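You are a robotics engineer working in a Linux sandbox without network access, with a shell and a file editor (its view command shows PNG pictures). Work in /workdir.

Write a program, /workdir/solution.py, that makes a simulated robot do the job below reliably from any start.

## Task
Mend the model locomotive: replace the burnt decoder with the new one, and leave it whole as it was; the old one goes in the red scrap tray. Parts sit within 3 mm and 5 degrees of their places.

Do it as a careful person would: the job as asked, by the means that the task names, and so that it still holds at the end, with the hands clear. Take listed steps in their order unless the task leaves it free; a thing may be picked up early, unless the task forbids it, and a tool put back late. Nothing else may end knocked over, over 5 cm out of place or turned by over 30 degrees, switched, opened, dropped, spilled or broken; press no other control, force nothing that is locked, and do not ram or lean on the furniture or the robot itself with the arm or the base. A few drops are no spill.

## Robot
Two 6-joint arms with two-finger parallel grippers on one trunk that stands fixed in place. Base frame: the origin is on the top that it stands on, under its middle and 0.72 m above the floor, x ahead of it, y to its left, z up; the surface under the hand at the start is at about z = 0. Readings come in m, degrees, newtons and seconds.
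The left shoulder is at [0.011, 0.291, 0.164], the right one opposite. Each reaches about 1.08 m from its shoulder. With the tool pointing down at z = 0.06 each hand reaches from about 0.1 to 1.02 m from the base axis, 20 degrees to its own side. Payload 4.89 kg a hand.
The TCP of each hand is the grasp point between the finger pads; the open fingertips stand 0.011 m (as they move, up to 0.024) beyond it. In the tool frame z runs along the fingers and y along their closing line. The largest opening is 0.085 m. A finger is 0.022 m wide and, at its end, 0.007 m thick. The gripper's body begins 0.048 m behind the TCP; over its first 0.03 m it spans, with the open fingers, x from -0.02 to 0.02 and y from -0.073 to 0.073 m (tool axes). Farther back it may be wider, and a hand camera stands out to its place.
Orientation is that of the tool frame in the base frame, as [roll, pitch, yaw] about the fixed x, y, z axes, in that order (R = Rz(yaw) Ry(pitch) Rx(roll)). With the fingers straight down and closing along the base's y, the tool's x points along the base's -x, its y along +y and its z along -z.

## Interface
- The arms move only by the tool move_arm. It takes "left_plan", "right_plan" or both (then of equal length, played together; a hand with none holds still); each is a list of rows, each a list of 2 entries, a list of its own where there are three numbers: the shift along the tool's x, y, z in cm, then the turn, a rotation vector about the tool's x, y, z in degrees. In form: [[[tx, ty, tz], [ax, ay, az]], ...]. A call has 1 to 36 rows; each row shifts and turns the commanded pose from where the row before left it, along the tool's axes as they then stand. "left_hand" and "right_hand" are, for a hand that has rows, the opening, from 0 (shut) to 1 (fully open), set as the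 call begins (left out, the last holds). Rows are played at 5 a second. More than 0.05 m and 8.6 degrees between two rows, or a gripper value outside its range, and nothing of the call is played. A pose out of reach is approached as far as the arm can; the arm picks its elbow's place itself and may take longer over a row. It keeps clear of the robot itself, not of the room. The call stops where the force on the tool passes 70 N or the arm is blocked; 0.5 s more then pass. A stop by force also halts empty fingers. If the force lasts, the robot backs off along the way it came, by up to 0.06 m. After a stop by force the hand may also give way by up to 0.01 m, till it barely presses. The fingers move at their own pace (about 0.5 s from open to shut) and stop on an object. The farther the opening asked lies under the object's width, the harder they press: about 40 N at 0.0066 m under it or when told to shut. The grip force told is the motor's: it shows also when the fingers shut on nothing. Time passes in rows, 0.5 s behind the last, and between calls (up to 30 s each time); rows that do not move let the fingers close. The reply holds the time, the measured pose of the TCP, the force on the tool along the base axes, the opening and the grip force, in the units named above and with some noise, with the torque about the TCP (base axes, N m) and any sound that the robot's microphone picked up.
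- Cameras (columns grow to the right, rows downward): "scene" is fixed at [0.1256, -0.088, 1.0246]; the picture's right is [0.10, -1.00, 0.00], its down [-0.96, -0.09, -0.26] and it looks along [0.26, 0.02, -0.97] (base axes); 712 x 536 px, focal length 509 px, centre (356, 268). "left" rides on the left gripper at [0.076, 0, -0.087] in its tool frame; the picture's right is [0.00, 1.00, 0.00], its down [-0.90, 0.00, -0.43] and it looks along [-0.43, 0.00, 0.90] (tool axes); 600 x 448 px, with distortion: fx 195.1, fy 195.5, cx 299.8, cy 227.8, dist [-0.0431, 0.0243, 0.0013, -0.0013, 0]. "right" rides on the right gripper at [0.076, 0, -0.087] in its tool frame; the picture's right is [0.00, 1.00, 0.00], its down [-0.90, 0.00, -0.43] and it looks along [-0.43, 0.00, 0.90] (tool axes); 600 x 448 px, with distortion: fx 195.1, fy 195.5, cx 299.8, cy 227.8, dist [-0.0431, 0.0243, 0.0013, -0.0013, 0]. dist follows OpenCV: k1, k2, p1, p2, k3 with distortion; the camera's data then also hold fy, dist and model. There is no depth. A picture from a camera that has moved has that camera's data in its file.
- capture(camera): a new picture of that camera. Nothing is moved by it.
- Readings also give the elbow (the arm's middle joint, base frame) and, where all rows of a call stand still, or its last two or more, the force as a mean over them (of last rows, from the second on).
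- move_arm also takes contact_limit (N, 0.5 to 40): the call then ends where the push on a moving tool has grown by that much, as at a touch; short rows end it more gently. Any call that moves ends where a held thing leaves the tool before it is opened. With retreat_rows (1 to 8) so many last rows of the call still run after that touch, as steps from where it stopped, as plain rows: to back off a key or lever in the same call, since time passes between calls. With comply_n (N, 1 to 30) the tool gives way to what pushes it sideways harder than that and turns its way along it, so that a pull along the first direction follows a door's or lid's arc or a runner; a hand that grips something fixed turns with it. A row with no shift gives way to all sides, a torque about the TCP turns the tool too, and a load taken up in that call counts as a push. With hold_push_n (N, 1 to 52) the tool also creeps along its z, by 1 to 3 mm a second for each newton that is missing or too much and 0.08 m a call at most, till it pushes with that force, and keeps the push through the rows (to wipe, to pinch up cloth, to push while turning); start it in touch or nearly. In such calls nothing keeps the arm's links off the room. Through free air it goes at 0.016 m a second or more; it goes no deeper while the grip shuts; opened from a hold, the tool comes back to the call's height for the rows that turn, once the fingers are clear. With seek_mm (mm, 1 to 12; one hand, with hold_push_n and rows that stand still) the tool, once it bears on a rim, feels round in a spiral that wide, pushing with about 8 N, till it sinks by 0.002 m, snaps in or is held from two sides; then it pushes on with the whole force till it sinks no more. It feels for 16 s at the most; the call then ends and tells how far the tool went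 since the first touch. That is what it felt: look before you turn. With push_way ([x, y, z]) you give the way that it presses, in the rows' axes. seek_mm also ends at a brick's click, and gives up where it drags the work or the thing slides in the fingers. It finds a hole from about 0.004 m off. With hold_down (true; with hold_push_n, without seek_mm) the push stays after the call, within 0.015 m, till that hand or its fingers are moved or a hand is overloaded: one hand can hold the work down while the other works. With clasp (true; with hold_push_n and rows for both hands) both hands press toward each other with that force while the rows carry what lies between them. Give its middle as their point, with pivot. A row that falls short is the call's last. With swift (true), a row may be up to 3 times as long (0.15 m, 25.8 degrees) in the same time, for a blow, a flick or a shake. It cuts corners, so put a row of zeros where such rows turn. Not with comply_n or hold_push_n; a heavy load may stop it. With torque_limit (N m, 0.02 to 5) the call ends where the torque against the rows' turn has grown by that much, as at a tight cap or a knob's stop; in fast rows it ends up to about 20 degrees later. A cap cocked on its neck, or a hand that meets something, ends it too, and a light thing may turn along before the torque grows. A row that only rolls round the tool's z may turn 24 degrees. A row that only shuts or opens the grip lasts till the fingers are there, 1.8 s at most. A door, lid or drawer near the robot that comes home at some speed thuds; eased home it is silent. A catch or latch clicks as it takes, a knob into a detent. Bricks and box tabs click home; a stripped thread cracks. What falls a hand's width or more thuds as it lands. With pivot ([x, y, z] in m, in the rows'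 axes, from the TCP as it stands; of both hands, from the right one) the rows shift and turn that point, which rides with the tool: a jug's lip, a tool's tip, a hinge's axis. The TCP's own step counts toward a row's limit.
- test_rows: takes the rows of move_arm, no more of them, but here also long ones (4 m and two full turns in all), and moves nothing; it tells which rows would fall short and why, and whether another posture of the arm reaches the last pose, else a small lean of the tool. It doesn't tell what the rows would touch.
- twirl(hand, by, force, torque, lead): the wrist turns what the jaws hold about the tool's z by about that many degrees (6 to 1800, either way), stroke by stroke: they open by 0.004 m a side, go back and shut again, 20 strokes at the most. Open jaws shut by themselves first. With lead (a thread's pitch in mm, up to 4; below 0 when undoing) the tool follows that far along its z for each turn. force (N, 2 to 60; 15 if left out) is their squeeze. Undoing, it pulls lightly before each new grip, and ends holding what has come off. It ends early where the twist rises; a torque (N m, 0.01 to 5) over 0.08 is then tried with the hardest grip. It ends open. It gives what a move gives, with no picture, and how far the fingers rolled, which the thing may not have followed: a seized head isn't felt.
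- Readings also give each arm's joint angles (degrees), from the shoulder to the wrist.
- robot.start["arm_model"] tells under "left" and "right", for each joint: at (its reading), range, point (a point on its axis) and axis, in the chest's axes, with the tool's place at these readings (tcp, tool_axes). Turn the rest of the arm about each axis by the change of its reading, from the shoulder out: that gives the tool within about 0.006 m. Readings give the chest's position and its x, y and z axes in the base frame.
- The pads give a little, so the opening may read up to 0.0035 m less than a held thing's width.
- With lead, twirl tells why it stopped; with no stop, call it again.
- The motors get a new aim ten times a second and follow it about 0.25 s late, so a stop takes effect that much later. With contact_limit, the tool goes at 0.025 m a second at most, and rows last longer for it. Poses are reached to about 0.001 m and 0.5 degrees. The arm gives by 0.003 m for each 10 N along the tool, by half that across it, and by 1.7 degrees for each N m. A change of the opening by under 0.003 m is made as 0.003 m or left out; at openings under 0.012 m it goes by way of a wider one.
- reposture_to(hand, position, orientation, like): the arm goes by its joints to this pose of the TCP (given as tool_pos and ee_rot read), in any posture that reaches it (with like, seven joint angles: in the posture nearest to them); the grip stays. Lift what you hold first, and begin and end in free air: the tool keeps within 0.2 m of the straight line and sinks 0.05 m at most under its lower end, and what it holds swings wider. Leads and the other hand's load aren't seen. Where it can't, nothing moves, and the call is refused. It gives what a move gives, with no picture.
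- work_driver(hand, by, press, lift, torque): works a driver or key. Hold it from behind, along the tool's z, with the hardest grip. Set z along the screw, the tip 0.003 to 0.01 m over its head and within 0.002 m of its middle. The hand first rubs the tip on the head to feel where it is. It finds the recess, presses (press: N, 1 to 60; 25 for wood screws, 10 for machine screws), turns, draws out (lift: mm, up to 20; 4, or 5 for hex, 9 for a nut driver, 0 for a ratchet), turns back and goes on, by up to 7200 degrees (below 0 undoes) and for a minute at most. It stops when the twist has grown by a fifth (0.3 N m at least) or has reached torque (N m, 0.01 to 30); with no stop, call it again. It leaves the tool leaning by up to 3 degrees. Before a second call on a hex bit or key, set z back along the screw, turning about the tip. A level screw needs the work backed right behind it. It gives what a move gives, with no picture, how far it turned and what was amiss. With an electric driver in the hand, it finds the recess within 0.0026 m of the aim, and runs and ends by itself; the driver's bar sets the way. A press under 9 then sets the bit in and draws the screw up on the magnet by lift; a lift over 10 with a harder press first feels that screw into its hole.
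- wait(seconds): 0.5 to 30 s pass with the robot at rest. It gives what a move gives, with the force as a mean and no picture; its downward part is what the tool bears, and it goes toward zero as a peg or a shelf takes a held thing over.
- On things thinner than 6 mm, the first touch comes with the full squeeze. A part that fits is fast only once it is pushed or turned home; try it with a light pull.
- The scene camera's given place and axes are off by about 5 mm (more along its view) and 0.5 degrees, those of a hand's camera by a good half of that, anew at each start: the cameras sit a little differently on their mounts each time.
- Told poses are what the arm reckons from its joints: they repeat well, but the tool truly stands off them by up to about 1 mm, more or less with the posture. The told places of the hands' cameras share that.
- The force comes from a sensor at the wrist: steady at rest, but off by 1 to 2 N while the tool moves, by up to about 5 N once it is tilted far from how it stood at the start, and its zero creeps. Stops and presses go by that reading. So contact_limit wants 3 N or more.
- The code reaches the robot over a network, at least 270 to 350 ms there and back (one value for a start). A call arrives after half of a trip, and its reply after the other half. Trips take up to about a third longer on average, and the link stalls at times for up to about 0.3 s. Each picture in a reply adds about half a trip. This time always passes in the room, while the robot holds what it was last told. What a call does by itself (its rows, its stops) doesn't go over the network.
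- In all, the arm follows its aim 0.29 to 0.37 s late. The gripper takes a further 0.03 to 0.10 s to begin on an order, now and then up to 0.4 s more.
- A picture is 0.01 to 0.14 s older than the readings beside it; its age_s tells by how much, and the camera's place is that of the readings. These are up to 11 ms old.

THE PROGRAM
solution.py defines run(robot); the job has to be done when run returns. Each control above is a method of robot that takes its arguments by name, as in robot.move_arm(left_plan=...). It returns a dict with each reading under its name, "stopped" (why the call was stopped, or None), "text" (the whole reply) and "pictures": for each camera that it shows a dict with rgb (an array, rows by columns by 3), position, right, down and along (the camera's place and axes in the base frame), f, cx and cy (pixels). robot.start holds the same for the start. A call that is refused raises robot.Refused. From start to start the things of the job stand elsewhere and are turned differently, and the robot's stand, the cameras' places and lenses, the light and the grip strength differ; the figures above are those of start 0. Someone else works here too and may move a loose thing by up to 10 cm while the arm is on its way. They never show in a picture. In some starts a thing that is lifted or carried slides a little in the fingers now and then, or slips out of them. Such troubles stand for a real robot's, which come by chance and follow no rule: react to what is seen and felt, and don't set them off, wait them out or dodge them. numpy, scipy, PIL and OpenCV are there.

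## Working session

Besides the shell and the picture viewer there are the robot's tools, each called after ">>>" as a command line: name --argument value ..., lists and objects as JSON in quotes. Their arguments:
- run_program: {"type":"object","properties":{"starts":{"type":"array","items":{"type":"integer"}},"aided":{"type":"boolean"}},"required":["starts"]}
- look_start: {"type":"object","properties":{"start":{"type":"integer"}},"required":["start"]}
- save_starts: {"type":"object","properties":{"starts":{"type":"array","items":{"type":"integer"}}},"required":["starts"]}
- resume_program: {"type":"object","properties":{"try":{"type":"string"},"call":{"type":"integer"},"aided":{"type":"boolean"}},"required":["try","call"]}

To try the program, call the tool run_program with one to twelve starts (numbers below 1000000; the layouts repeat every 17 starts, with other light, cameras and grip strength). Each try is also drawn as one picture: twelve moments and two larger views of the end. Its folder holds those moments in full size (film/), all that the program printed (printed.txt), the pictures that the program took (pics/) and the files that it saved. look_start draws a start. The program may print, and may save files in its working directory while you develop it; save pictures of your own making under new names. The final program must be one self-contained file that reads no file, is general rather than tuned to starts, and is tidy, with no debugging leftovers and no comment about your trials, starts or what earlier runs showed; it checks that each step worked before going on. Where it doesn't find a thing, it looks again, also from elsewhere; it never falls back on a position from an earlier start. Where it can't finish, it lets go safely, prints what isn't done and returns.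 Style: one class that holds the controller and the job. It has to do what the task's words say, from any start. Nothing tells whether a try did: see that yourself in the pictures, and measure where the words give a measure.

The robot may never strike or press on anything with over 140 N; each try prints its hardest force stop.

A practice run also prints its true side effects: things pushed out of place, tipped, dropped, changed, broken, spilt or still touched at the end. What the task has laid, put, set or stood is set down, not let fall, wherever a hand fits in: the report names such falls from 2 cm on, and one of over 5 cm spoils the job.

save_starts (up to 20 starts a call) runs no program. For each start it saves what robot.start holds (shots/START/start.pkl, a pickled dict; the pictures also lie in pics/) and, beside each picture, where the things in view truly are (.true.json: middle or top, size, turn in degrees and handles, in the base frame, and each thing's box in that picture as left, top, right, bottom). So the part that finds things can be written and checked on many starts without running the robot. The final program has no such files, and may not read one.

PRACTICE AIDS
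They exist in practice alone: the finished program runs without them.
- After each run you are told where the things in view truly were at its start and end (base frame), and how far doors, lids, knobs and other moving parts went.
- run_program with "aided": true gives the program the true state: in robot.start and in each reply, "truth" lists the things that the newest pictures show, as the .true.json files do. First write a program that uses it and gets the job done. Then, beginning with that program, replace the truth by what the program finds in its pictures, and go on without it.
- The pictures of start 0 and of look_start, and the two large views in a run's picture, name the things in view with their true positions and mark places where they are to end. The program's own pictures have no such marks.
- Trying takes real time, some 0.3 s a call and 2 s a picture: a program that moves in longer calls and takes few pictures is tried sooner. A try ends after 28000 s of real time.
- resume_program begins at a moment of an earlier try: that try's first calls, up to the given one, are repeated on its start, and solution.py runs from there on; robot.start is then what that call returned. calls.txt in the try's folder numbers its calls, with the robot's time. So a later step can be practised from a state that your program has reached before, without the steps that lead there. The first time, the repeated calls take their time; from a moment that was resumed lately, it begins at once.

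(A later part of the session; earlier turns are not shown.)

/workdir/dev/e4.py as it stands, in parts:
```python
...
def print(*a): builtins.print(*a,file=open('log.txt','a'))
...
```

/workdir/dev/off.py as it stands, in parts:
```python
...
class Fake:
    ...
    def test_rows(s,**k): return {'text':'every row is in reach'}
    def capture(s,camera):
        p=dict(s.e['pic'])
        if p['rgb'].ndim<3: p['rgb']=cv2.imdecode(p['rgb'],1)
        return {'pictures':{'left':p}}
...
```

View /tmp/a.png

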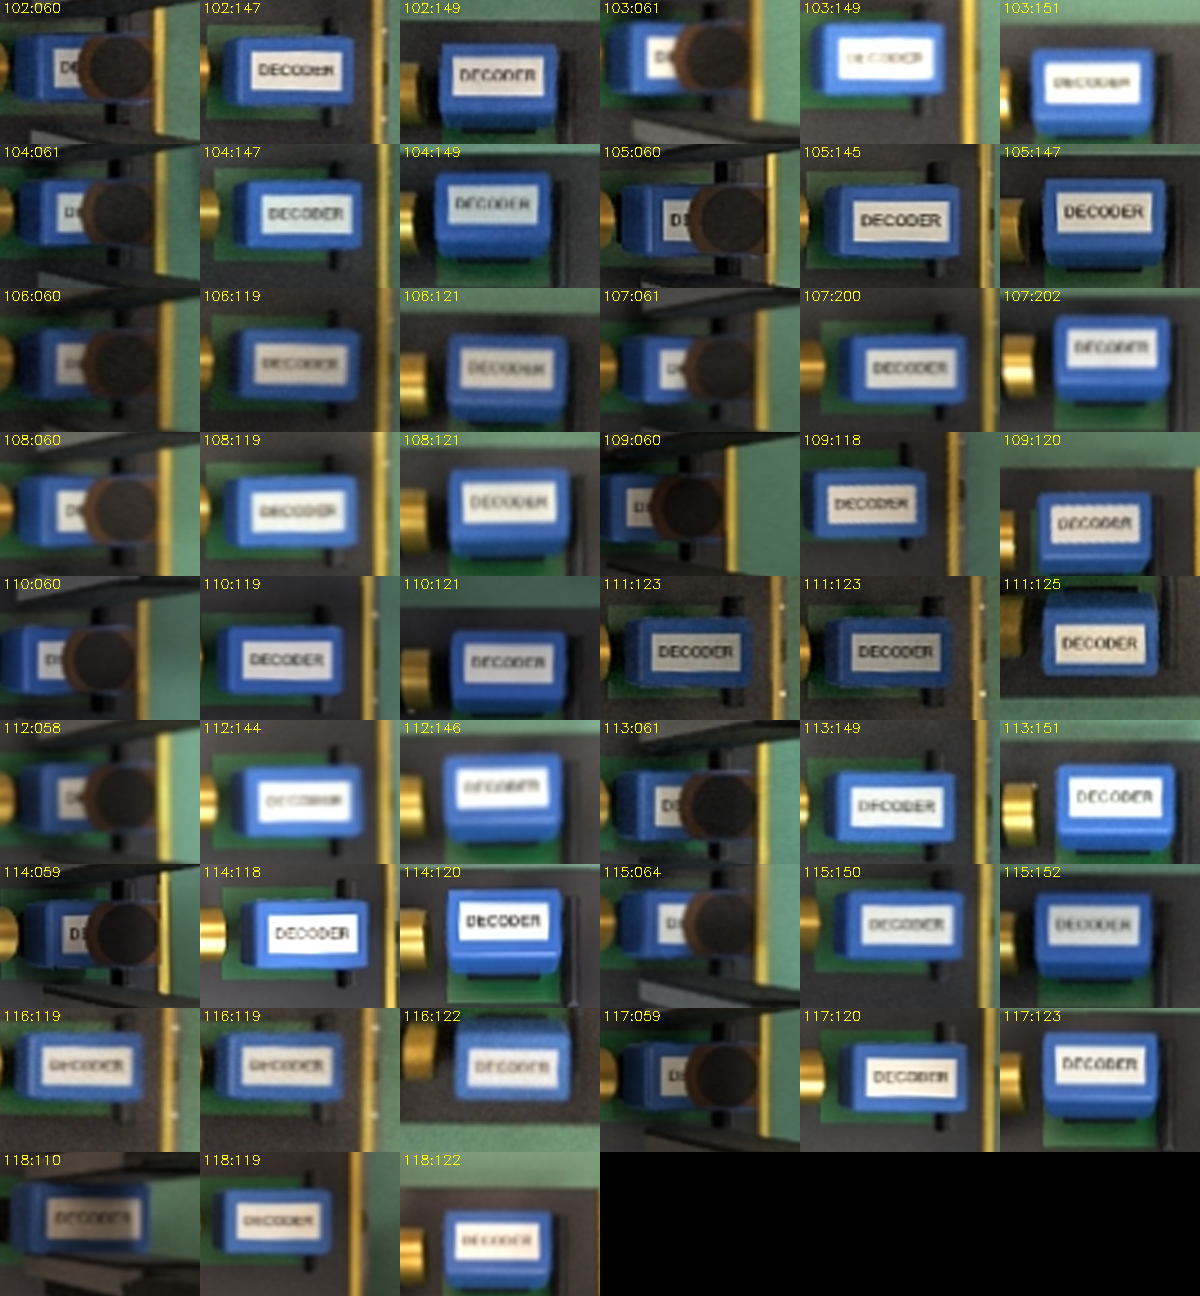

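>>> run_program --starts '[1000,1001,1002,1003,1004,1005,1006,1007,1008]'

```text
start 1000: the program ran to its end; ended at 276 s after 138 calls; force stops 0; side effects: none; picture: runs/048_start1000/film.png
truly, at the start (base frame, m): locomotive chassis middle [0.214, -0.022, 0.056], turned -38.0 degrees; new decoder middle [0.271, -0.231, 0.011], turned 161.0 degrees; engine hood middle [0.233, -0.037, 0.077], turned -38.0 degrees; loco scrap top [0.429, -0.17, 0.004], turned -72.0 degrees; locomotive leaflet middle [0.62, -0.034, 0.133], turned -89.0 degrees; red scrap tray middle [0.429, -0.17, 0.013], turned -72.0 degrees
truly, at the end (base frame, m): locomotive chassis middle [0.215, -0.022, 0.056], turned -39.0 degrees; engine hood middle [0.234, -0.037, 0.077], turned -39.0 degrees; burnt decoder middle [0.428, -0.169, 0.013], turned -42.0 degrees; loco scrap top [0.429, -0.17, 0.004], turned -72.0 degrees; red scrap tray middle [0.429, -0.17, 0.013], turned -72.0 degrees; decoder holder middle [0.318, -0.241, 0.006], turned -87.0 degrees; locomotive leaflet middle [0.62, -0.034, 0.133], turned -89.0 degrees
The new decoder is in, the hood is back on and the old decoder lies in the scrap tray.

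start 1001: the program ran to its end; ended at 270 s after 135 calls; force stops 0; side effects: none; picture: runs/048_start1001/film.png
truly, at the start (base frame, m): locomotive chassis middle [0.279, -0.048, 0.056], turned -142.0 degrees; new decoder middle [0.312, -0.253, 0.009], turned -160.0 degrees; engine hood middle [0.26, -0.063, 0.077], turned -142.0 degrees; loco scrap top [0.402, -0.314, 0.004], turned -84.0 degrees; locomotive leaflet middle [0.569, -0.143, 0.133], turned -90.0 degrees; red scrap tray middle [0.402, -0.314, 0.013], turned -84.0 degrees; decoder holder middle [0.24, -0.282, 0.006], turned -81.0 degrees
truly, at the end (base frame, m): locomotive chassis middle [0.279, -0.048, 0.056], turned -143.0 degrees; engine hood middle [0.259, -0.063, 0.077], turned -143.0 degrees; burnt decoder middle [0.399, -0.315, 0.013], turned -144.0 degrees; loco scrap top [0.402, -0.314, 0.004], turned -84.0 degrees; locomotive leaflet middle [0.569, -0.143, 0.133], turned -90.0 degrees; decoder holder middle [0.24, -0.282, 0.006], turned -81.0 degrees
The new decoder is in, the hood is back on and the old decoder lies in the scrap tray.

start 1002: the program ran to its end; ended at 292 s after 136 calls; force stops 0; side effects: none; picture: runs/048_start1002/film.png
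truly, at the start (base frame, m): locomotive chassis middle [0.225, 0.028, 0.056], turned -137.0 degrees; new decoder middle [0.31, -0.236, 0.009], turned -141.0 degrees; engine hood middle [0.207, 0.011, 0.077], turned -137.0 degrees; loco scrap top [0.387, -0.332, 0.004], turned -94.0 degrees; locomotive leaflet middle [0.568, -0.053, 0.133], turned -90.0 degrees; red scrap tray middle [0.387, -0.332, 0.013], turned -94.0 degrees; decoder holder middle [0.247, -0.285, 0.006], turned -96.0 degrees
truly, at the end (base frame, m): locomotive chassis middle [0.224, 0.028, 0.056], turned -137.0 degrees; engine hood middle [0.207, 0.011, 0.077], turned -137.0 degrees; burnt decoder middle [0.386, -0.299, 0.013], turned -124.0 degrees; loco scrap top [0.387, -0.332, 0.004], turned -94.0 degrees; locomotive leaflet middle [0.568, -0.053, 0.133], turned -90.0 degrees; decoder holder middle [0.247, -0.285, 0.006], turned -96.0 degrees
The new decoder is in, the hood is back on and the old decoder lies in the scrap tray.

start 1003: the program ran to its end; ended at 318 s after 160 calls; force stops 0; side effects: none; picture: runs/048_start1003/film.png
truly, at the start (base frame, m): locomotive chassis middle [0.28, -0.026, 0.056], turned -54.0 degrees; new decoder middle [0.282, -0.28, 0.011], turned 72.0 degrees; engine hood middle [0.294, -0.045, 0.077], turned -54.0 degrees; loco scrap top [0.44, -0.233, 0.004], turned -101.0 degrees; locomotive leaflet middle [0.625, 0.025, 0.133], turned -88.0 degrees; red scrap tray middle [0.44, -0.233, 0.013], turned -101.0 degrees; decoder holder middle [0.312, -0.23, 0.006], turned -94.0 degrees
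truly, at the end (base frame, m): locomotive chassis middle [0.279, -0.026, 0.056], turned -54.0 degrees; engine hood middle [0.293, -0.046, 0.077], turned -54.0 degrees; burnt decoder middle [0.439, -0.235, 0.013], turned -43.0 degrees; loco scrap top [0.44, -0.233, 0.004], turned -101.0 degrees; decoder holder middle [0.312, -0.23, 0.006], turned -94.0 degrees; locomotive leaflet middle [0.625, 0.025, 0.133], turned -88.0 degrees; red scrap tray middle [0.44, -0.233, 0.013], turned -101.0 degrees
The new decoder is in, the hood is back on and the old decoder lies in the scrap tray.

start 1004: the program ran to its end; ended at 271 s after 135 calls; force stops 0; side effects: none; picture: runs/048_start1004/film.png
truly, at the start (base frame, m): locomotive chassis middle [0.22, -0.087, 0.056], turned -95.0 degrees; new decoder middle [0.313, -0.236, 0.009], turned -165.0 degrees; engine hood middle [0.218, -0.111, 0.077], turned -95.0 degrees; loco scrap top [0.4, -0.258, 0.004], turned -91.0 degrees; locomotive leaflet middle [0.559, -0.114, 0.133], turned -90.0 degrees; decoder holder middle [0.285, -0.299, 0.006], turned -83.0 degrees; red scrap tray middle [0.4, -0.258, 0.013], turned -91.0 degrees
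truly, at the end (base frame, m): locomotive chassis middle [0.22, -0.087, 0.056], turned -95.0 degrees; engine hood middle [0.218, -0.111, 0.077], turned -95.0 degrees; burnt decoder middle [0.4, -0.258, 0.013], turned -90.0 degrees; loco scrap top [0.4, -0.258, 0.004], turned -91.0 degrees; locomotive leaflet middle [0.559, -0.114, 0.133], turned -90.0 degrees; red scrap tray middle [0.4, -0.258, 0.013], turned -91.0 degrees; decoder holder middle [0.285, -0.3, 0.006], turned -83.0 degrees
The new decoder is in, the hood is back on and the old decoder lies in the scrap tray.

start 1005: the program ran to its end; ended at 322 s after 154 calls; force stops 0; side effects: none; picture: runs/048_start1005/film.png
truly, at the start (base frame, m): locomotive chassis middle [0.227, -0.057, 0.056], turned -91.0 degrees; new decoder middle [0.149, -0.314, 0.015], turned -51.0 degrees; engine hood middle [0.226, -0.081, 0.077], turned -91.0 degrees; loco scrap top [0.279, -0.248, 0.004], turned 4.0 degrees; locomotive leaflet middle [0.468, -0.124, 0.133], turned -88.0 degrees; red scrap tray middle [0.279, -0.248, 0.013], turned 4.0 degrees; decoder holder middle [0.149, -0.314, 0.006], turned -51.0 degrees
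truly, at the end (base frame, m): locomotive chassis middle [0.227, -0.056, 0.056], turned -91.0 degrees; engine hood middle [0.226, -0.08, 0.077], turned -91.0 degrees; burnt decoder middle [0.279, -0.25, 0.013], turned -86.0 degrees; loco scrap top [0.279, -0.248, 0.004], turned 4.0 degrees; locomotive leaflet middle [0.468, -0.124, 0.133], turned -88.0 degrees; red scrap tray middle [0.279, -0.248, 0.013], turned 4.0 degrees
The new decoder is in, the hood is back on and the old decoder lies in the scrap tray.

start 1006: the program ran to its end; ended at 339 s after 157 calls; force stops 0; side effects: none; picture: runs/048_start1006/film.png
truly, at the start (base frame, m): locomotive chassis middle [0.326, -0.002, 0.056], turned -53.0 degrees; new decoder middle [0.32, -0.261, 0.011], turned 80.0 degrees; engine hood middle [0.341, -0.021, 0.077], turned -53.0 degrees; loco scrap top [0.491, -0.247, 0.004], turned -99.0 degrees; locomotive leaflet middle [0.576, 0.059, 0.133], turned -96.0 degrees; red scrap tray middle [0.491, -0.247, 0.013], turned -99.0 degrees
truly, at the end (base frame, m): locomotive chassis middle [0.326, -0.002, 0.056], turned -53.0 degrees; engine hood middle [0.34, -0.021, 0.077], turned -53.0 degrees; burnt decoder middle [0.506, -0.221, 0.013], turned -67.0 degrees; loco scrap top [0.491, -0.247, 0.004], turned -99.0 degrees; decoder holder middle [0.307, -0.201, 0.006], turned -109.0 degrees; locomotive leaflet middle [0.576, 0.059, 0.133], turned -96.0 degrees
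The new decoder is in, the hood is back on and the old decoder lies in the scrap tray.

start 1007: the program ran to its end; ended at 285 s after 134 calls; force stops 0; side effects: none; picture: runs/048_start1007/film.png
truly, at the start (base frame, m): locomotive chassis middle [0.404, -0.017, 0.056], turned -110.0 degrees; new decoder middle [0.273, -0.214, 0.011], turned 107.0 degrees; engine hood middle [0.396, -0.04, 0.077], turned -110.0 degrees; loco scrap top [0.434, -0.247, 0.004], turned -87.0 degrees; locomotive leaflet middle [0.618, -0.025, 0.133], turned -90.0 degrees; red scrap tray middle [0.434, -0.247, 0.013], turned -87.0 degrees; decoder holder middle [0.311, -0.257, 0.006], turned -77.0 degrees
truly, at the end (base frame, m): locomotive chassis middle [0.404, -0.017, 0.056], turned -110.0 degrees; engine hood middle [0.395, -0.04, 0.077], turned -110.0 degrees; burnt decoder middle [0.435, -0.248, 0.013], turned -116.0 degrees; loco scrap top [0.434, -0.247, 0.004], turned -87.0 degrees; decoder holder middle [0.311, -0.257, 0.006], turned -77.0 degrees; locomotive leaflet middle [0.618, -0.025, 0.133], turned -90.0 degrees; red scrap tray middle [0.434, -0.247, 0.013], turned -87.0 degrees
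The new decoder is in, the hood is back on and the old decoder lies in the scrap tray.

start 1008: the program ran to its end; ended at 499 s after 225 calls; force stops 0; side effects: none; picture: runs/048_start1008/film.png
truly, at the start (base frame, m): locomotive chassis middle [0.169, 0.039, 0.056], turned -98.0 degrees; new decoder middle [0.114, -0.274, 0.009], turned 64.0 degrees; engine hood middle [0.165, 0.015, 0.077], turned -98.0 degrees; loco scrap top [0.186, -0.288, 0.004], turned -91.0 degrees; locomotive leaflet middle [0.364, -0.127, 0.133], turned -87.0 degrees; red scrap tray middle [0.186, -0.288, 0.013], turned -91.0 degrees
truly, at the end (base frame, m): locomotive chassis middle [0.168, 0.039, 0.056], turned -98.0 degrees; engine hood middle [0.165, 0.015, 0.077], turned -97.0 degrees; burnt decoder middle [0.172, -0.315, 0.013], turned -89.0 degrees; loco scrap top [0.186, -0.288, 0.004], turned -91.0 degrees; locomotive leaflet middle [0.364, -0.127, 0.133], turned -87.0 degrees; red scrap tray middle [0.186, -0.288, 0.013], turned -91.0 degrees
The new decoder is in, the hood is back on and the old decoder lies in the scrap tray.
```

>>> run_program --starts '[1009,1010,1011,1012,1013,1014,1015,1016]'

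```text
start 1009: the program ran to its end; ended at 265 s after 131 calls; force stops 0; side effects: none; picture: runs/049_start1009/film.png
truly, at the start (base frame, m): locomotive chassis middle [0.188, -0.037, 0.056], turned -69.0 degrees; new decoder middle [0.259, -0.283, 0.015], turned -69.0 degrees; engine hood middle [0.197, -0.059, 0.077], turned -69.0 degrees; loco scrap top [0.384, -0.2, 0.004], turned -74.0 degrees; locomotive leaflet middle [0.561, -0.082, 0.133], turned -89.0 degrees; red scrap tray middle [0.384, -0.2, 0.013], turned -74.0 degrees
truly, at the end (base frame, m): locomotive chassis middle [0.188, -0.037, 0.056], turned -68.0 degrees; engine hood middle [0.197, -0.059, 0.077], turned -68.0 degrees; burnt decoder middle [0.383, -0.202, 0.013], turned -75.0 degrees; loco scrap top [0.384, -0.2, 0.004], turned -74.0 degrees; locomotive leaflet middle [0.561, -0.082, 0.133], turned -89.0 degrees; red scrap tray middle [0.384, -0.2, 0.013], turned -74.0 degrees; decoder holder middle [0.259, -0.283, 0.006], turned -69.0 degrees
The new decoder is in, the hood is back on and the old decoder lies in the scrap tray.

start 1010: the program ran to its end; ended at 296 s after 137 calls; force stops 0; side effects: none; picture: runs/049_start1010/film.png
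truly, at the start (base frame, m): locomotive chassis middle [0.24, 0.024, 0.056], turned -121.0 degrees; new decoder middle [0.23, -0.254, 0.015], turned -72.0 degrees; engine hood middle [0.228, 0.004, 0.077], turned -121.0 degrees; loco scrap top [0.385, -0.342, 0.004], turned -99.0 degrees; locomotive leaflet middle [0.555, -0.104, 0.133], turned -91.0 degrees; red scrap tray middle [0.385, -0.342, 0.013], turned -99.0 degrees
truly, at the end (base frame, m): locomotive chassis middle [0.24, 0.025, 0.056], turned -121.0 degrees; engine hood middle [0.227, 0.004, 0.077], turned -121.0 degrees; burnt decoder middle [0.385, -0.343, 0.013], turned -129.0 degrees; loco scrap top [0.385, -0.342, 0.004], turned -99.0 degrees; locomotive leaflet middle [0.555, -0.104, 0.133], turned -91.0 degrees; decoder holder middle [0.23, -0.254, 0.006], turned -72.0 degrees
The new decoder is in, the hood is back on and the old decoder lies in the scrap tray.

start 1011: the program ran to its end; ended at 297 s after 137 calls; force stops 0; side effects: none; picture: runs/049_start1011/film.png
truly, at the start (base frame, m): locomotive chassis middle [0.285, -0.013, 0.056], turned -67.0 degrees; new decoder middle [0.361, -0.189, 0.011], turned 115.0 degrees; engine hood middle [0.295, -0.035, 0.077], turned -67.0 degrees; loco scrap top [0.485, -0.272, 0.004], turned -116.0 degrees; locomotive leaflet middle [0.554, 0.066, 0.133], turned -107.0 degrees; red scrap tray middle [0.485, -0.272, 0.013], turned -116.0 degrees; decoder holder middle [0.361, -0.242, 0.006], turned -80.0 degrees
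truly, at the end (base frame, m): locomotive chassis middle [0.285, -0.013, 0.056], turned -67.0 degrees; engine hood middle [0.295, -0.035, 0.077], turned -67.0 degrees; burnt decoder middle [0.486, -0.27, 0.015], turned -115.0 degrees; loco scrap top [0.485, -0.272, 0.004], turned -116.0 degrees; locomotive leaflet middle [0.554, 0.066, 0.133], turned -107.0 degrees; decoder holder middle [0.361, -0.242, 0.006], turned -80.0 degrees
The new decoder is in, the hood is back on and the old decoder lies in the scrap tray.

start 1012: the program ran to its end; ended at 277 s after 134 calls; force stops 0; side effects: none; picture: runs/049_start1012/film.png
truly, at the start (base frame, m): locomotive chassis middle [0.251, 0.08, 0.056], turned -30.0 degrees; new decoder middle [0.294, -0.197, 0.009], turned -144.0 degrees; engine hood middle [0.272, 0.068, 0.077], turned -30.0 degrees; loco scrap top [0.457, -0.283, 0.004], turned -94.0 degrees; locomotive leaflet middle [0.563, 0.064, 0.133], turned -104.0 degrees; red scrap tray middle [0.457, -0.283, 0.013], turned -94.0 degrees; decoder holder middle [0.311, -0.282, 0.006], turned -107.0 degrees
truly, at the end (base frame, m): locomotive chassis middle [0.251, 0.08, 0.056], turned -30.0 degrees; engine hood middle [0.271, 0.068, 0.077], turned -30.0 degrees; burnt decoder middle [0.461, -0.281, 0.013], turned -125.0 degrees; loco scrap top [0.457, -0.283, 0.004], turned -94.0 degrees; locomotive leaflet middle [0.563, 0.064, 0.133], turned -104.0 degrees; decoder holder middle [0.311, -0.282, 0.006], turned -107.0 degrees
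The new decoder is in, the hood is back on and the old decoder lies in the scrap tray.

start 1013: the program ran to its end; ended at 324 s after 159 calls; force stops 0; side effects: none; picture: runs/049_start1013/film.png
truly, at the start (base frame, m): locomotive chassis middle [0.306, -0.003, 0.056], turned -128.0 degrees; new decoder middle [0.257, -0.339, 0.009], turned -24.0 degrees; engine hood middle [0.292, -0.022, 0.077], turned -128.0 degrees; loco scrap top [0.382, -0.256, 0.004], turned -178.0 degrees; locomotive leaflet middle [0.572, -0.102, 0.133], turned -92.0 degrees
truly, at the end (base frame, m): locomotive chassis middle [0.306, -0.003, 0.056], turned -128.0 degrees; engine hood middle [0.291, -0.022, 0.077], turned -128.0 degrees; burnt decoder middle [0.383, -0.258, 0.013], turned -116.0 degrees; loco scrap top [0.382, -0.256, 0.004], turned -178.0 degrees; locomotive leaflet middle [0.572, -0.102, 0.133], turned -92.0 degrees; decoder holder middle [0.264, -0.269, 0.006], turned -85.0 degrees; red scrap tray middle [0.382, -0.256, 0.013], turned -178.0 degrees
The new decoder is in, the hood is back on and the old decoder lies in the scrap tray.

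start 1014: the program ran to its end; ended at 343 s after 160 calls; force stops 0; side effects: none; picture: runs/049_start1014/film.png
truly, at the start (base frame, m): locomotive chassis middle [0.278, -0.056, 0.056], turned -128.0 degrees; new decoder middle [0.276, -0.291, 0.008], turned -176.0 degrees; engine hood middle [0.263, -0.075, 0.077], turned -128.0 degrees; loco scrap top [0.394, -0.334, 0.004], turned -82.0 degrees; locomotive leaflet middle [0.566, -0.008, 0.133], turned -94.0 degrees; decoder holder middle [0.242, -0.242, 0.006], turned -113.0 degrees; red scrap tray middle [0.394, -0.334, 0.013], turned -82.0 degrees
truly, at the end (base frame, m): locomotive chassis middle [0.278, -0.056, 0.056], turned -129.0 degrees; engine hood middle [0.263, -0.075, 0.077], turned -128.0 degrees; burnt decoder middle [0.396, -0.333, 0.013], turned -142.0 degrees; loco scrap top [0.394, -0.334, 0.004], turned -82.0 degrees; locomotive leaflet middle [0.566, -0.008, 0.133], turned -94.0 degrees; decoder holder middle [0.242, -0.242, 0.006], turned -113.0 degrees
The new decoder is in, the hood is back on and the old decoder lies in the scrap tray.

start 1015: the program ran to its end; ended at 275 s after 136 calls; force stops 0; side effects: none; picture: runs/049_start1015/film.png
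truly, at the start (base frame, m): locomotive chassis middle [0.207, 0.043, 0.056], turned -131.0 degrees; new decoder middle [0.139, -0.246, 0.015], turned -104.0 degrees; engine hood middle [0.191, 0.025, 0.077], turned -131.0 degrees; loco scrap top [0.267, -0.303, 0.004], turned -95.0 degrees; locomotive leaflet middle [0.467, -0.163, 0.133], turned -92.0 degrees; red scrap tray middle [0.267, -0.303, 0.013], turned -95.0 degrees; decoder holder middle [0.139, -0.246, 0.006], turned -104.0 degrees
truly, at the end (base frame, m): locomotive chassis middle [0.207, 0.043, 0.056], turned -131.0 degrees; engine hood middle [0.191, 0.025, 0.077], turned -131.0 degrees; burnt decoder middle [0.269, -0.303, 0.013], turned -125.0 degrees; loco scrap top [0.267, -0.303, 0.004], turned -95.0 degrees; locomotive leaflet middle [0.467, -0.163, 0.133], turned -92.0 degrees; decoder holder middle [0.139, -0.246, 0.006], turned -104.0 degrees; red scrap tray middle [0.267, -0.303, 0.013], turned -95.0 degrees
The new decoder is in, the hood is back on and the old decoder lies in the scrap tray.

start 1016: the program ran to its end; ended at 316 s after 159 calls; force stops 0; side effects: none; picture: runs/049_start1016/film.png
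truly, at the start (base frame, m): locomotive chassis middle [0.327, -0.055, 0.056], turned -87.0 degrees; new decoder middle [0.285, -0.259, 0.008], turned -47.0 degrees; engine hood middle [0.328, -0.079, 0.077], turned -87.0 degrees; loco scrap top [0.4, -0.317, 0.004], turned -89.0 degrees; locomotive leaflet middle [0.566, -0.075, 0.133], turned -90.0 degrees; red scrap tray middle [0.4, -0.317, 0.013], turned -89.0 degrees; decoder holder middle [0.241, -0.281, 0.006], turned -69.0 degrees
truly, at the end (base frame, m): locomotive chassis middle [0.327, -0.055, 0.056], turned -87.0 degrees; engine hood middle [0.328, -0.079, 0.077], turned -87.0 degrees; burnt decoder middle [0.4, -0.318, 0.013], turned -91.0 degrees; loco scrap top [0.4, -0.317, 0.004], turned -89.0 degrees; locomotive leaflet middle [0.566, -0.075, 0.133], turned -90.0 degrees; decoder holder middle [0.241, -0.281, 0.006], turned -69.0 degrees
The new decoder is in, the hood is back on and the old decoder lies in the scrap tray.
```

```bash
cd /workdir && python3 dev/seatview.py runs/048_* runs/049_* && cmp solution.py dev/final_a.py && for r in runs/04[6-9]_*; do echo -n "${r#*start} "; awk '{printf "%s", substr($4,1,1)}' $r/calls.txt | sed -e 's/^.*\?XXX//' | python3 -c "
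import sys,re
s=sys.stdin.read(); s=s[s.index('t'):]
print(' '.join('t'+str(len(x))[:0] if x=='t' else ('|' if x=='c' else str(len(x))) for x in re.findall('m+|c|t',s)).replace(' ',''))"; done
```

```text
102 t2|3|3|t1|4|1|t2|3|4||t1|4|1|1|1|1|t3|3|3|t1|4|1|1|t2|3|3|1|2|7|1|1|1|1|t2|3|3|1|3|6|1|1|1|1
103 t2|3|3|t1|4|1|t2|3|4||t1|4|1|1|1|1|t2|3|3|t1|4|1|1|t3|3|3|1|3|7|1|1|1|1|t2|3|3|1|3|7|1|1|1|1
104 t2|3|3|t1|4|1|t2|3|4||t1|4|1|1|1|1|t2|3|3|t1|4|1|1|t2|3|3|1|2|7|1|1|1|1|t2|3|3|1|3|7|1|1|1|1
105 t2|3|3|t1|4|1|t2|3|4||t1|4|1|1|1|1|t2|2|3|t1|4|1|1|t2|3|3|1|3|7|1|1|1|1|t2|3|3|1|3|7|1|1|1|1
106 t2|3|3|t1|4|1|t2|3|4||t1|4|1|1|1|1|t2|3|3|1|3|7|1|1|1|1|t3|3|3|1|3|7|1|1|1|1
107 t2|3|3|t1|4|1|t2|3|4||t1|4|1|1|1|1|ttt2|4|1|1|1|ttttt2|3|3|t2|4|1|1|t2|3|3|t1|4|1|1|t2|3|3|2|3|7|1|1|1|1|t2|3|3|1|3|7|1|1|1|1
108 t2|3|3|t1|4|1|t2|3|4||t1|4|1|1|1|1|t2|3|3|1|3|7|1|1|1|1|t2|3|3|1|3|7|1|1|1|1
109 t2|3|3|t1|4|1|t2|3|4||t1|4|1|1|1|1|t2|2|3|1|3|7|1|1|1|1|t3|3|3|1|3|6|1|1|1|1
110 t2|3|3|t1|4|1|t2|3|4||t1|4|1|1|1|1|t2|3|3|1|3|7|1|1|1|1|t2|3|3|1|3|7|1|1|1|1
111 t2|3|3|t1|4|1|t2|3|4||t1|4|1|1|1|1|1|t2|3|3|1|3|7|1|1|1|1|t2|3|3|1|3|7|1|1|1|1
112 t2|3|3|t1|4|1|t2|1|4||t1|4|1|1|1|1|t2|3|3|t1|4|1|1|t2|3|3|1|3|7|1|1|1|1|t3|3|3|1|3|7|1|1|1|1
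113 t2|3|3|t1|4|1|t2|3|4||t1|4|1|1|1|1|t3|3|3|t1|4|1|1|t2|3|3|1|3|7|1|1|1|1|t3|3|3|1|1|6|1|1|1|1
114 t2|3|3|t1|4|1|t2|3|4||t1|4|1|1|1|1|t2|3|3|1|3|7|1|1|1|1|t2|1|3|1|3|7|1|1|1|1
115 t2|3|7|t1|4|1|t2|1|4||t1|4|1|1|1|1|t2|3|3|t1|4|1|1|t2|3|3|1|3|7|1|1|1|1|t2|3|3|1|3|6|1|1|1|1
116 t2|3|3|t1|4|1|t2|3|4||t1|4|1|1|1|1|t2|3|3|1|3|7|1|1|1|1|t2|3|3|1|1|7|1|1|1|1
117 t2|3|3|t1|4|1|t2|2|4||t1|4|1|1|1|1|t3|3|3|1|3|7|1|1|1|1|t3|3|3|1|3|8|1|1|1|1
118 t2|3|3|t1|4|1|t2|3|4||t1|4|1|1|1|2|t2|3|3|1|3|7|1|1|1|1|t3|1|3|1|3|7|1|1|1|1
1000 t2|1|7|t1|4|1|t2|3|4||t1|4|1|1|1|1|t2|3|3|1|3|7|1|1|1|1|t2|3|3|1|3|7|1|1|1|1
1001 t2|1|3|t1|4|1|t2|3|4||t1|4|1|1|1|1|t3|2|3|1|3|7|1|1|1|1|t3|3|3|1|3|7|1|1|1|1
1002 t2|3|3|t1|4|1|t2|3|4||t1|4|1|1|1|1|t2|3|3|1|3|7|1|1|1|1|t3|2|3|1|3|7|1|1|1|1
1003 t2|3|3|t1|4|1|t2|3|4||t1|4|1|1|1|1|t2|3|3|t1|4|1|1|t2|3|3|1|3|7|1|1|1|1|t2|3|3|1|3|7|1|1|1|1
1004 t2|3|3|t1|4|1|t2|3|4||t1|4|1|1|1|1|t2|3|3|1|2|7|1|1|1|1|t2|3|3|1|3|7|1|1|1|1
1005 t2|1|3|t1|4|1|t2|1|4||t1|4|1|1|1|1|t2|3|3|t1|4|1|1|t2|3|3|1|3|7|1|1|1|1|t2|3|3|1|2|6|1|1|1|1
1006 t2|2|3|t1|4|1|t2|3|4||t1|4|1|1|1|1|t2|3|3|t1|4|1|1|t2|3|3|1|3|7|1|1|1|1|t2|1|3|1|3|7|1|1|1|1
1007 t2|1|3|t1|4|1|t2|3|4||t1|4|1|1|1|1|t2|3|3|1|2|7|1|1|1|1|t3|3|3|1|3|7|1|1|1|1
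1008 t2|3|3|t1|4|1|t2|3|4||t1|4|1|1|1|1|t2|4|1|1|1|t2|3|3|t1|4|1|1|t2|3|3|t1|4|1|1|t2|3|3|t1|4|1|1|t3|3|3|2|3|7|1|1|1|1|t2|3|3|1|3|7|1|1|1|1
1009 t2|1|3|t1|4|1|t2|3|4||t1|4|1|1|1|1|t2|3|3|1|2|7|1|1|1|1|t2|3|3|1|3|6|1|1|1|1
1010 t2|3|3|t1|4|1|t2|3|4||t1|4|1|1|1|1|t2|3|3|1|3|7|1|1|1|1|t3|3|3|1|3|7|1|1|1|1
1011 t2|3|3|t1|4|1|t2|3|4||t1|4|1|1|2|1|t2|3|3|1|3|7|1|1|1|1|t2|3|3|1|3|7|1|1|1|1
1012 t2|3|3|t1|4|1|t2|1|4||t1|4|1|1|1|1|t2|3|3|1|3|7|1|1|1|1|t2|3|3|1|3|7|1|1|1|1
1013 t2|3|3|t1|4|1|t2|3|4||t1|4|1|1|1|1|t2|3|3|t1|4|1|1|t2|3|3|1|2|7|1|1|1|1|t3|3|3|1|3|7|1|1|1|1
1014 t2|3|3|t1|4|1|t2|1|4||t1|4|1|1|1|1|t3|3|3|t1|4|1|1|t2|3|3|1|3|7|1|1|1|1|t3|3|3|1|3|7|1|1|1|1
1015 t2|3|3|t1|4|1|t2|3|4||t1|4|1|1|1|1|t2|3|3|1|3|7|1|1|1|1|t2|3|3|1|3|7|1|1|1|1
1016 t2|2|3|t1|4|1|t2|3|4||t1|4|1|1|1|1|t2|3|3|t1|4|1|1|t2|3|3|1|3|7|1|1|1|1|t2|3|3|1|3|7|1|1|1|1
```

View /tmp/a.png

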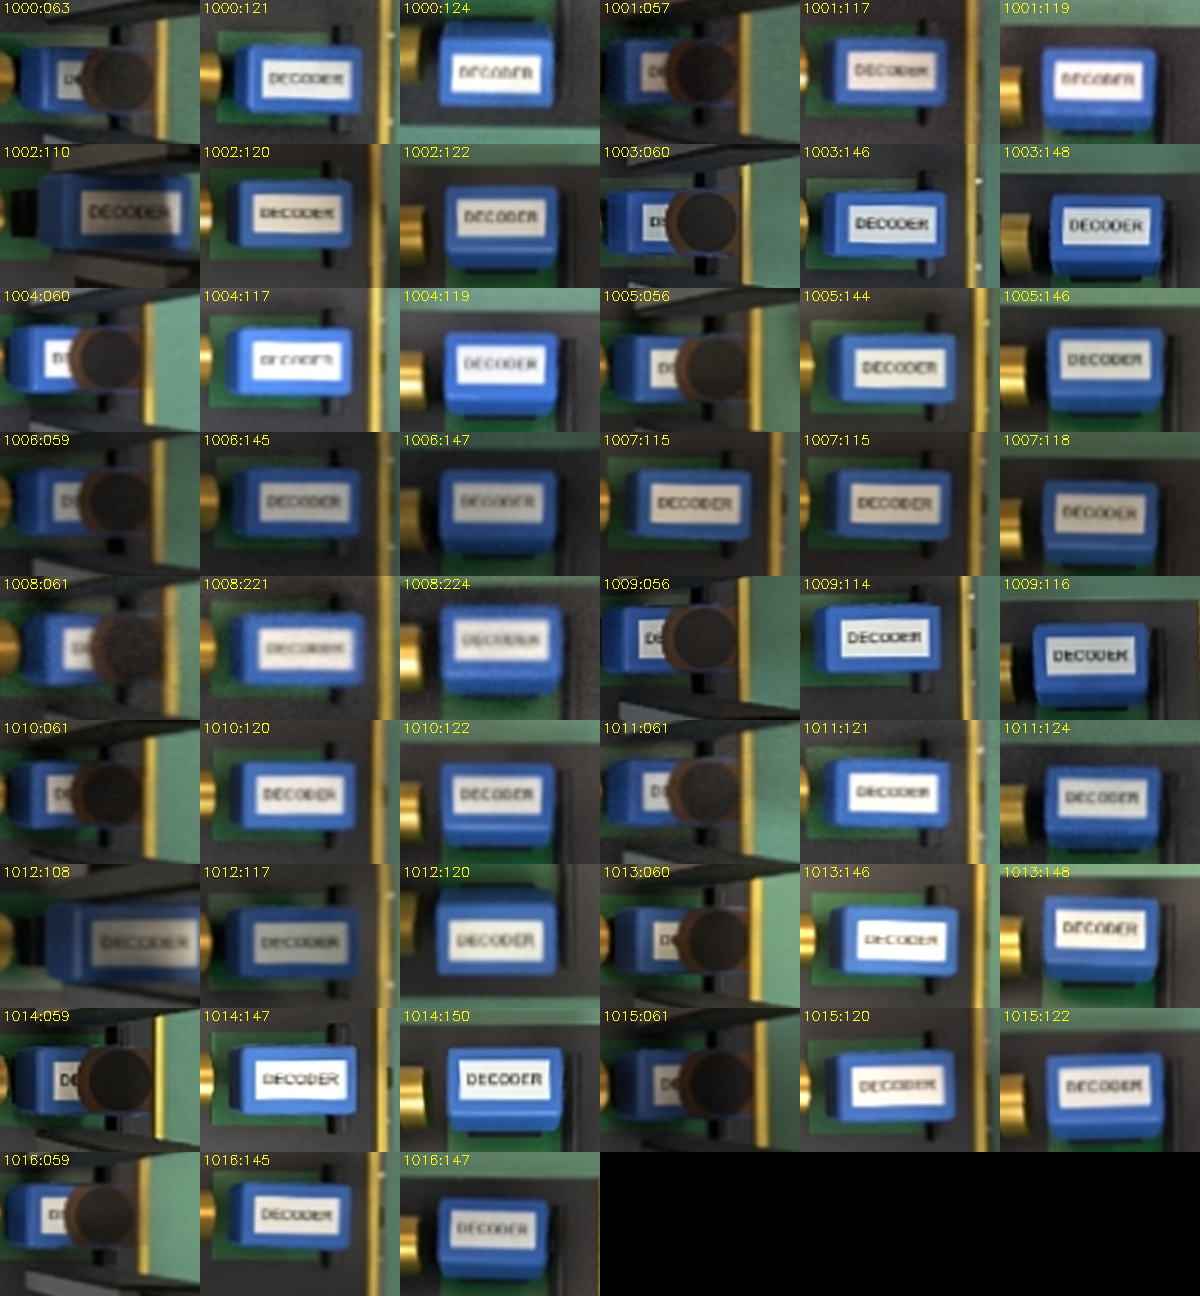

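View /workdir/runs/048_start1008/film.png

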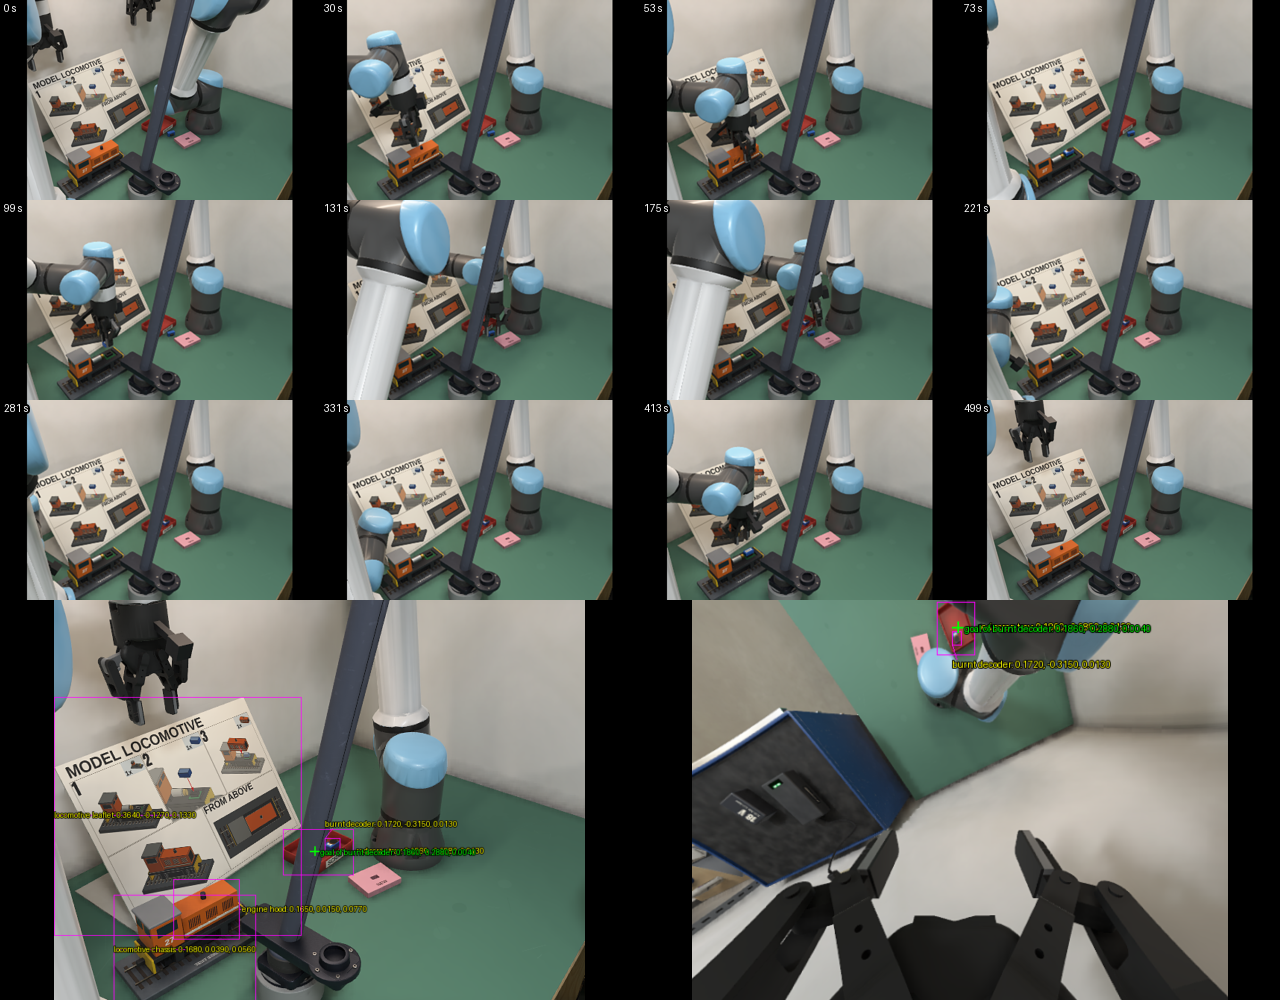

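```bash
cd /workdir && sed -n 68,80p runs/045_start73/calls.txt; cat > solution.py <<'EOF'
def run(robot):
    r = robot.start
    print(r['text'][:900])
    r = robot.wait(seconds=1)
    print(r['text'][:900])
    robot.capture(camera='left'); robot.capture(camera='scene')
    print(robot.test_rows(left_plan=[[[0, 0, 0.3], [0, 0, 0]]])['text'][:600])
EOF
```

```text
68 154.6 s move_arm
69 155.0 s capture
70 162.1 s test_rows
71 164.2 s move_arm
72 172.3 s move_arm
73 172.7 s capture
74 176.4 s move_arm
75 177.7 s move_arm
76 179.0 s move_arm
77 181.1 s move_arm
78 181.5 s capture
79 187.5 s move_arm
80 187.9 s capture
```

>>> resume_program --try "045_start73" --call 76 --aided true

```text
start 73: the program ran to its end; ended at 183 s after 4 calls; force stops 0; side effects: none; picture: runs/050_start73/film.png
truly, at the start (base frame, m): locomotive chassis middle [0.169, 0.039, 0.056], turned -98.0 degrees; new decoder middle [0.114, -0.274, 0.009], turned 64.0 degrees; engine hood middle [0.165, 0.015, 0.077], turned -98.0 degrees; loco scrap top [0.186, -0.288, 0.004], turned -91.0 degrees; locomotive leaflet middle [0.364, -0.127, 0.133], turned -87.0 degrees; red scrap tray middle [0.186, -0.288, 0.013], turned -91.0 degrees; decoder holder middle [0.048, -0.287, 0.006], turned -105.0 degrees
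truly, at the end (base frame, m): locomotive chassis middle [0.168, 0.039, 0.056], turned -98.0 degrees; new decoder middle [0.114, -0.274, 0.009], turned 64.0 degrees; burnt decoder middle [0.21, -0.257, 0.013], turned -90.0 degrees; loco scrap top [0.186, -0.288, 0.004], turned -91.0 degrees; decoder holder middle [0.048, -0.287, 0.006], turned -105.0 degrees; red scrap tray middle [0.186, -0.288, 0.013], turned -91.0 degrees; locomotive leaflet middle [0.364, -0.127, 0.133], turned -87.0 degrees
time_s: 179.0
left_tool_pos: [0.1126, -0.2737, 0.0306]
left_ee_rot: [179.4, -11.6, -25.6]
left_ft_force: [0.1, 0.5, 0.2]
left_moment: [-0.07, 0.01, 0.0]
left_gripper_width: 0.0417
left_finger_force: 0.1
left_joint angles: [77.6, 36.9, 0.0, 92.6, 137.1, 98.7, -128.6]
left_elbow: [0.1081, 0.1689, 0.5041]
left hand out of reach, approached as far as the arm can: row 1 (row 1: the arm would meet the robot's body; short by 0.003 m and 0.0 degrees)
right_tool_pos: [0.0211, -0.627, 0.7152]
right_ee_rot: [180.0, 0.1, 63.6]
right_ft_force: [-0.6, -0.1, -1.0]
right_moment: [-0.01, -0.09, 0.01]
right_gripper_width: 0.0852
right_finger_force: 0.0
right_joint angles: [-140.3, -8.2, 0.0, 26.4, 18.3, 89.9, -23.9]
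right_elbow: [0.111, -0.387, 0.585]
left joints allow a turn about the tool's z of: [40.0, 0.0]
chest position: [-0.0001, 0.0001, 0.164]
chest axes: [[1.0, 0.0, 0.0], [0.0, 1.0, 0.0], [0.0, 0.
time_s: 180.9
left_tool_pos: [0.1126, -0.2737, 0.0306]
left_ee_rot: [179.4, -11.6, -25.6]
left_ft_force: [-0.1, 0.4, 0.2]
left_mean force: [-0.04, 0.3, 0.18]
left_moment: [-0.07, -0.02, 0.0]
left_gripper_width: 0.0417
left_finger_force: 0.1
left_joint angles: [77.6, 36.9, 0.0, 92.6, 137.1, 98.7, -128.6]
left_elbow: [0.1081, 0.1689, 0.5041]
right_tool_pos: [0.0211, -0.627, 0.7152]
right_ee_rot: [180.0, 0.1, 63.6]
right_ft_force: [-0.6, 0.0, -1.1]
right_mean force: [-0.56, 0.05, -0.99]
right_moment: [-0.03, -0.09, 0.01]
right_gripper_width: 0.0852
right_finger_force: 0.0
right_joint angles: [-140.3, -8.2, 0.0, 26.4, 18.3, 89.9, -23.9]
right_elbow: [0.111, -0.387, 0.585]
chest position: [-0.0001, 0.0001, 0.164]
chest axes: [[1.0, 0.0, 0.0], [0.0, 1.0, 0.0], [0.0, 0.0, 1.0]]
head pan, tilt: [-12.8, 70.6]
left hand would fall short: row 1 (row 1: the arm would meet the robot's body; short by 0.003 m and 0.0 degrees; no clear posture reaches the last pose from here; it does with the tool turned by [-6.0, -14.0, 0.0] degrees about the base axes)
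```

```bash
cd /workdir && cp dev/final_a.py solution.py && ls runs | tail -1 && ls runs/050*/pics
```

```text
050_start73
101_left.json
101_left.png
102_scene.json
102_scene.png
```

```bash
cd /workdir && md5sum solution.py runs/049_start1016/solution.py runs/046_start102/solution.py && python3 -c "import ast;ast.parse(open('solution.py').read())"
```

```text
b6a9898eb35211e7c6595f6fc56680b0  solution.py
b6a9898eb35211e7c6595f6fc56680b0  runs/049_start1016/solution.py
b6a9898eb35211e7c6595f6fc56680b0  runs/046_start102/solution.py
```

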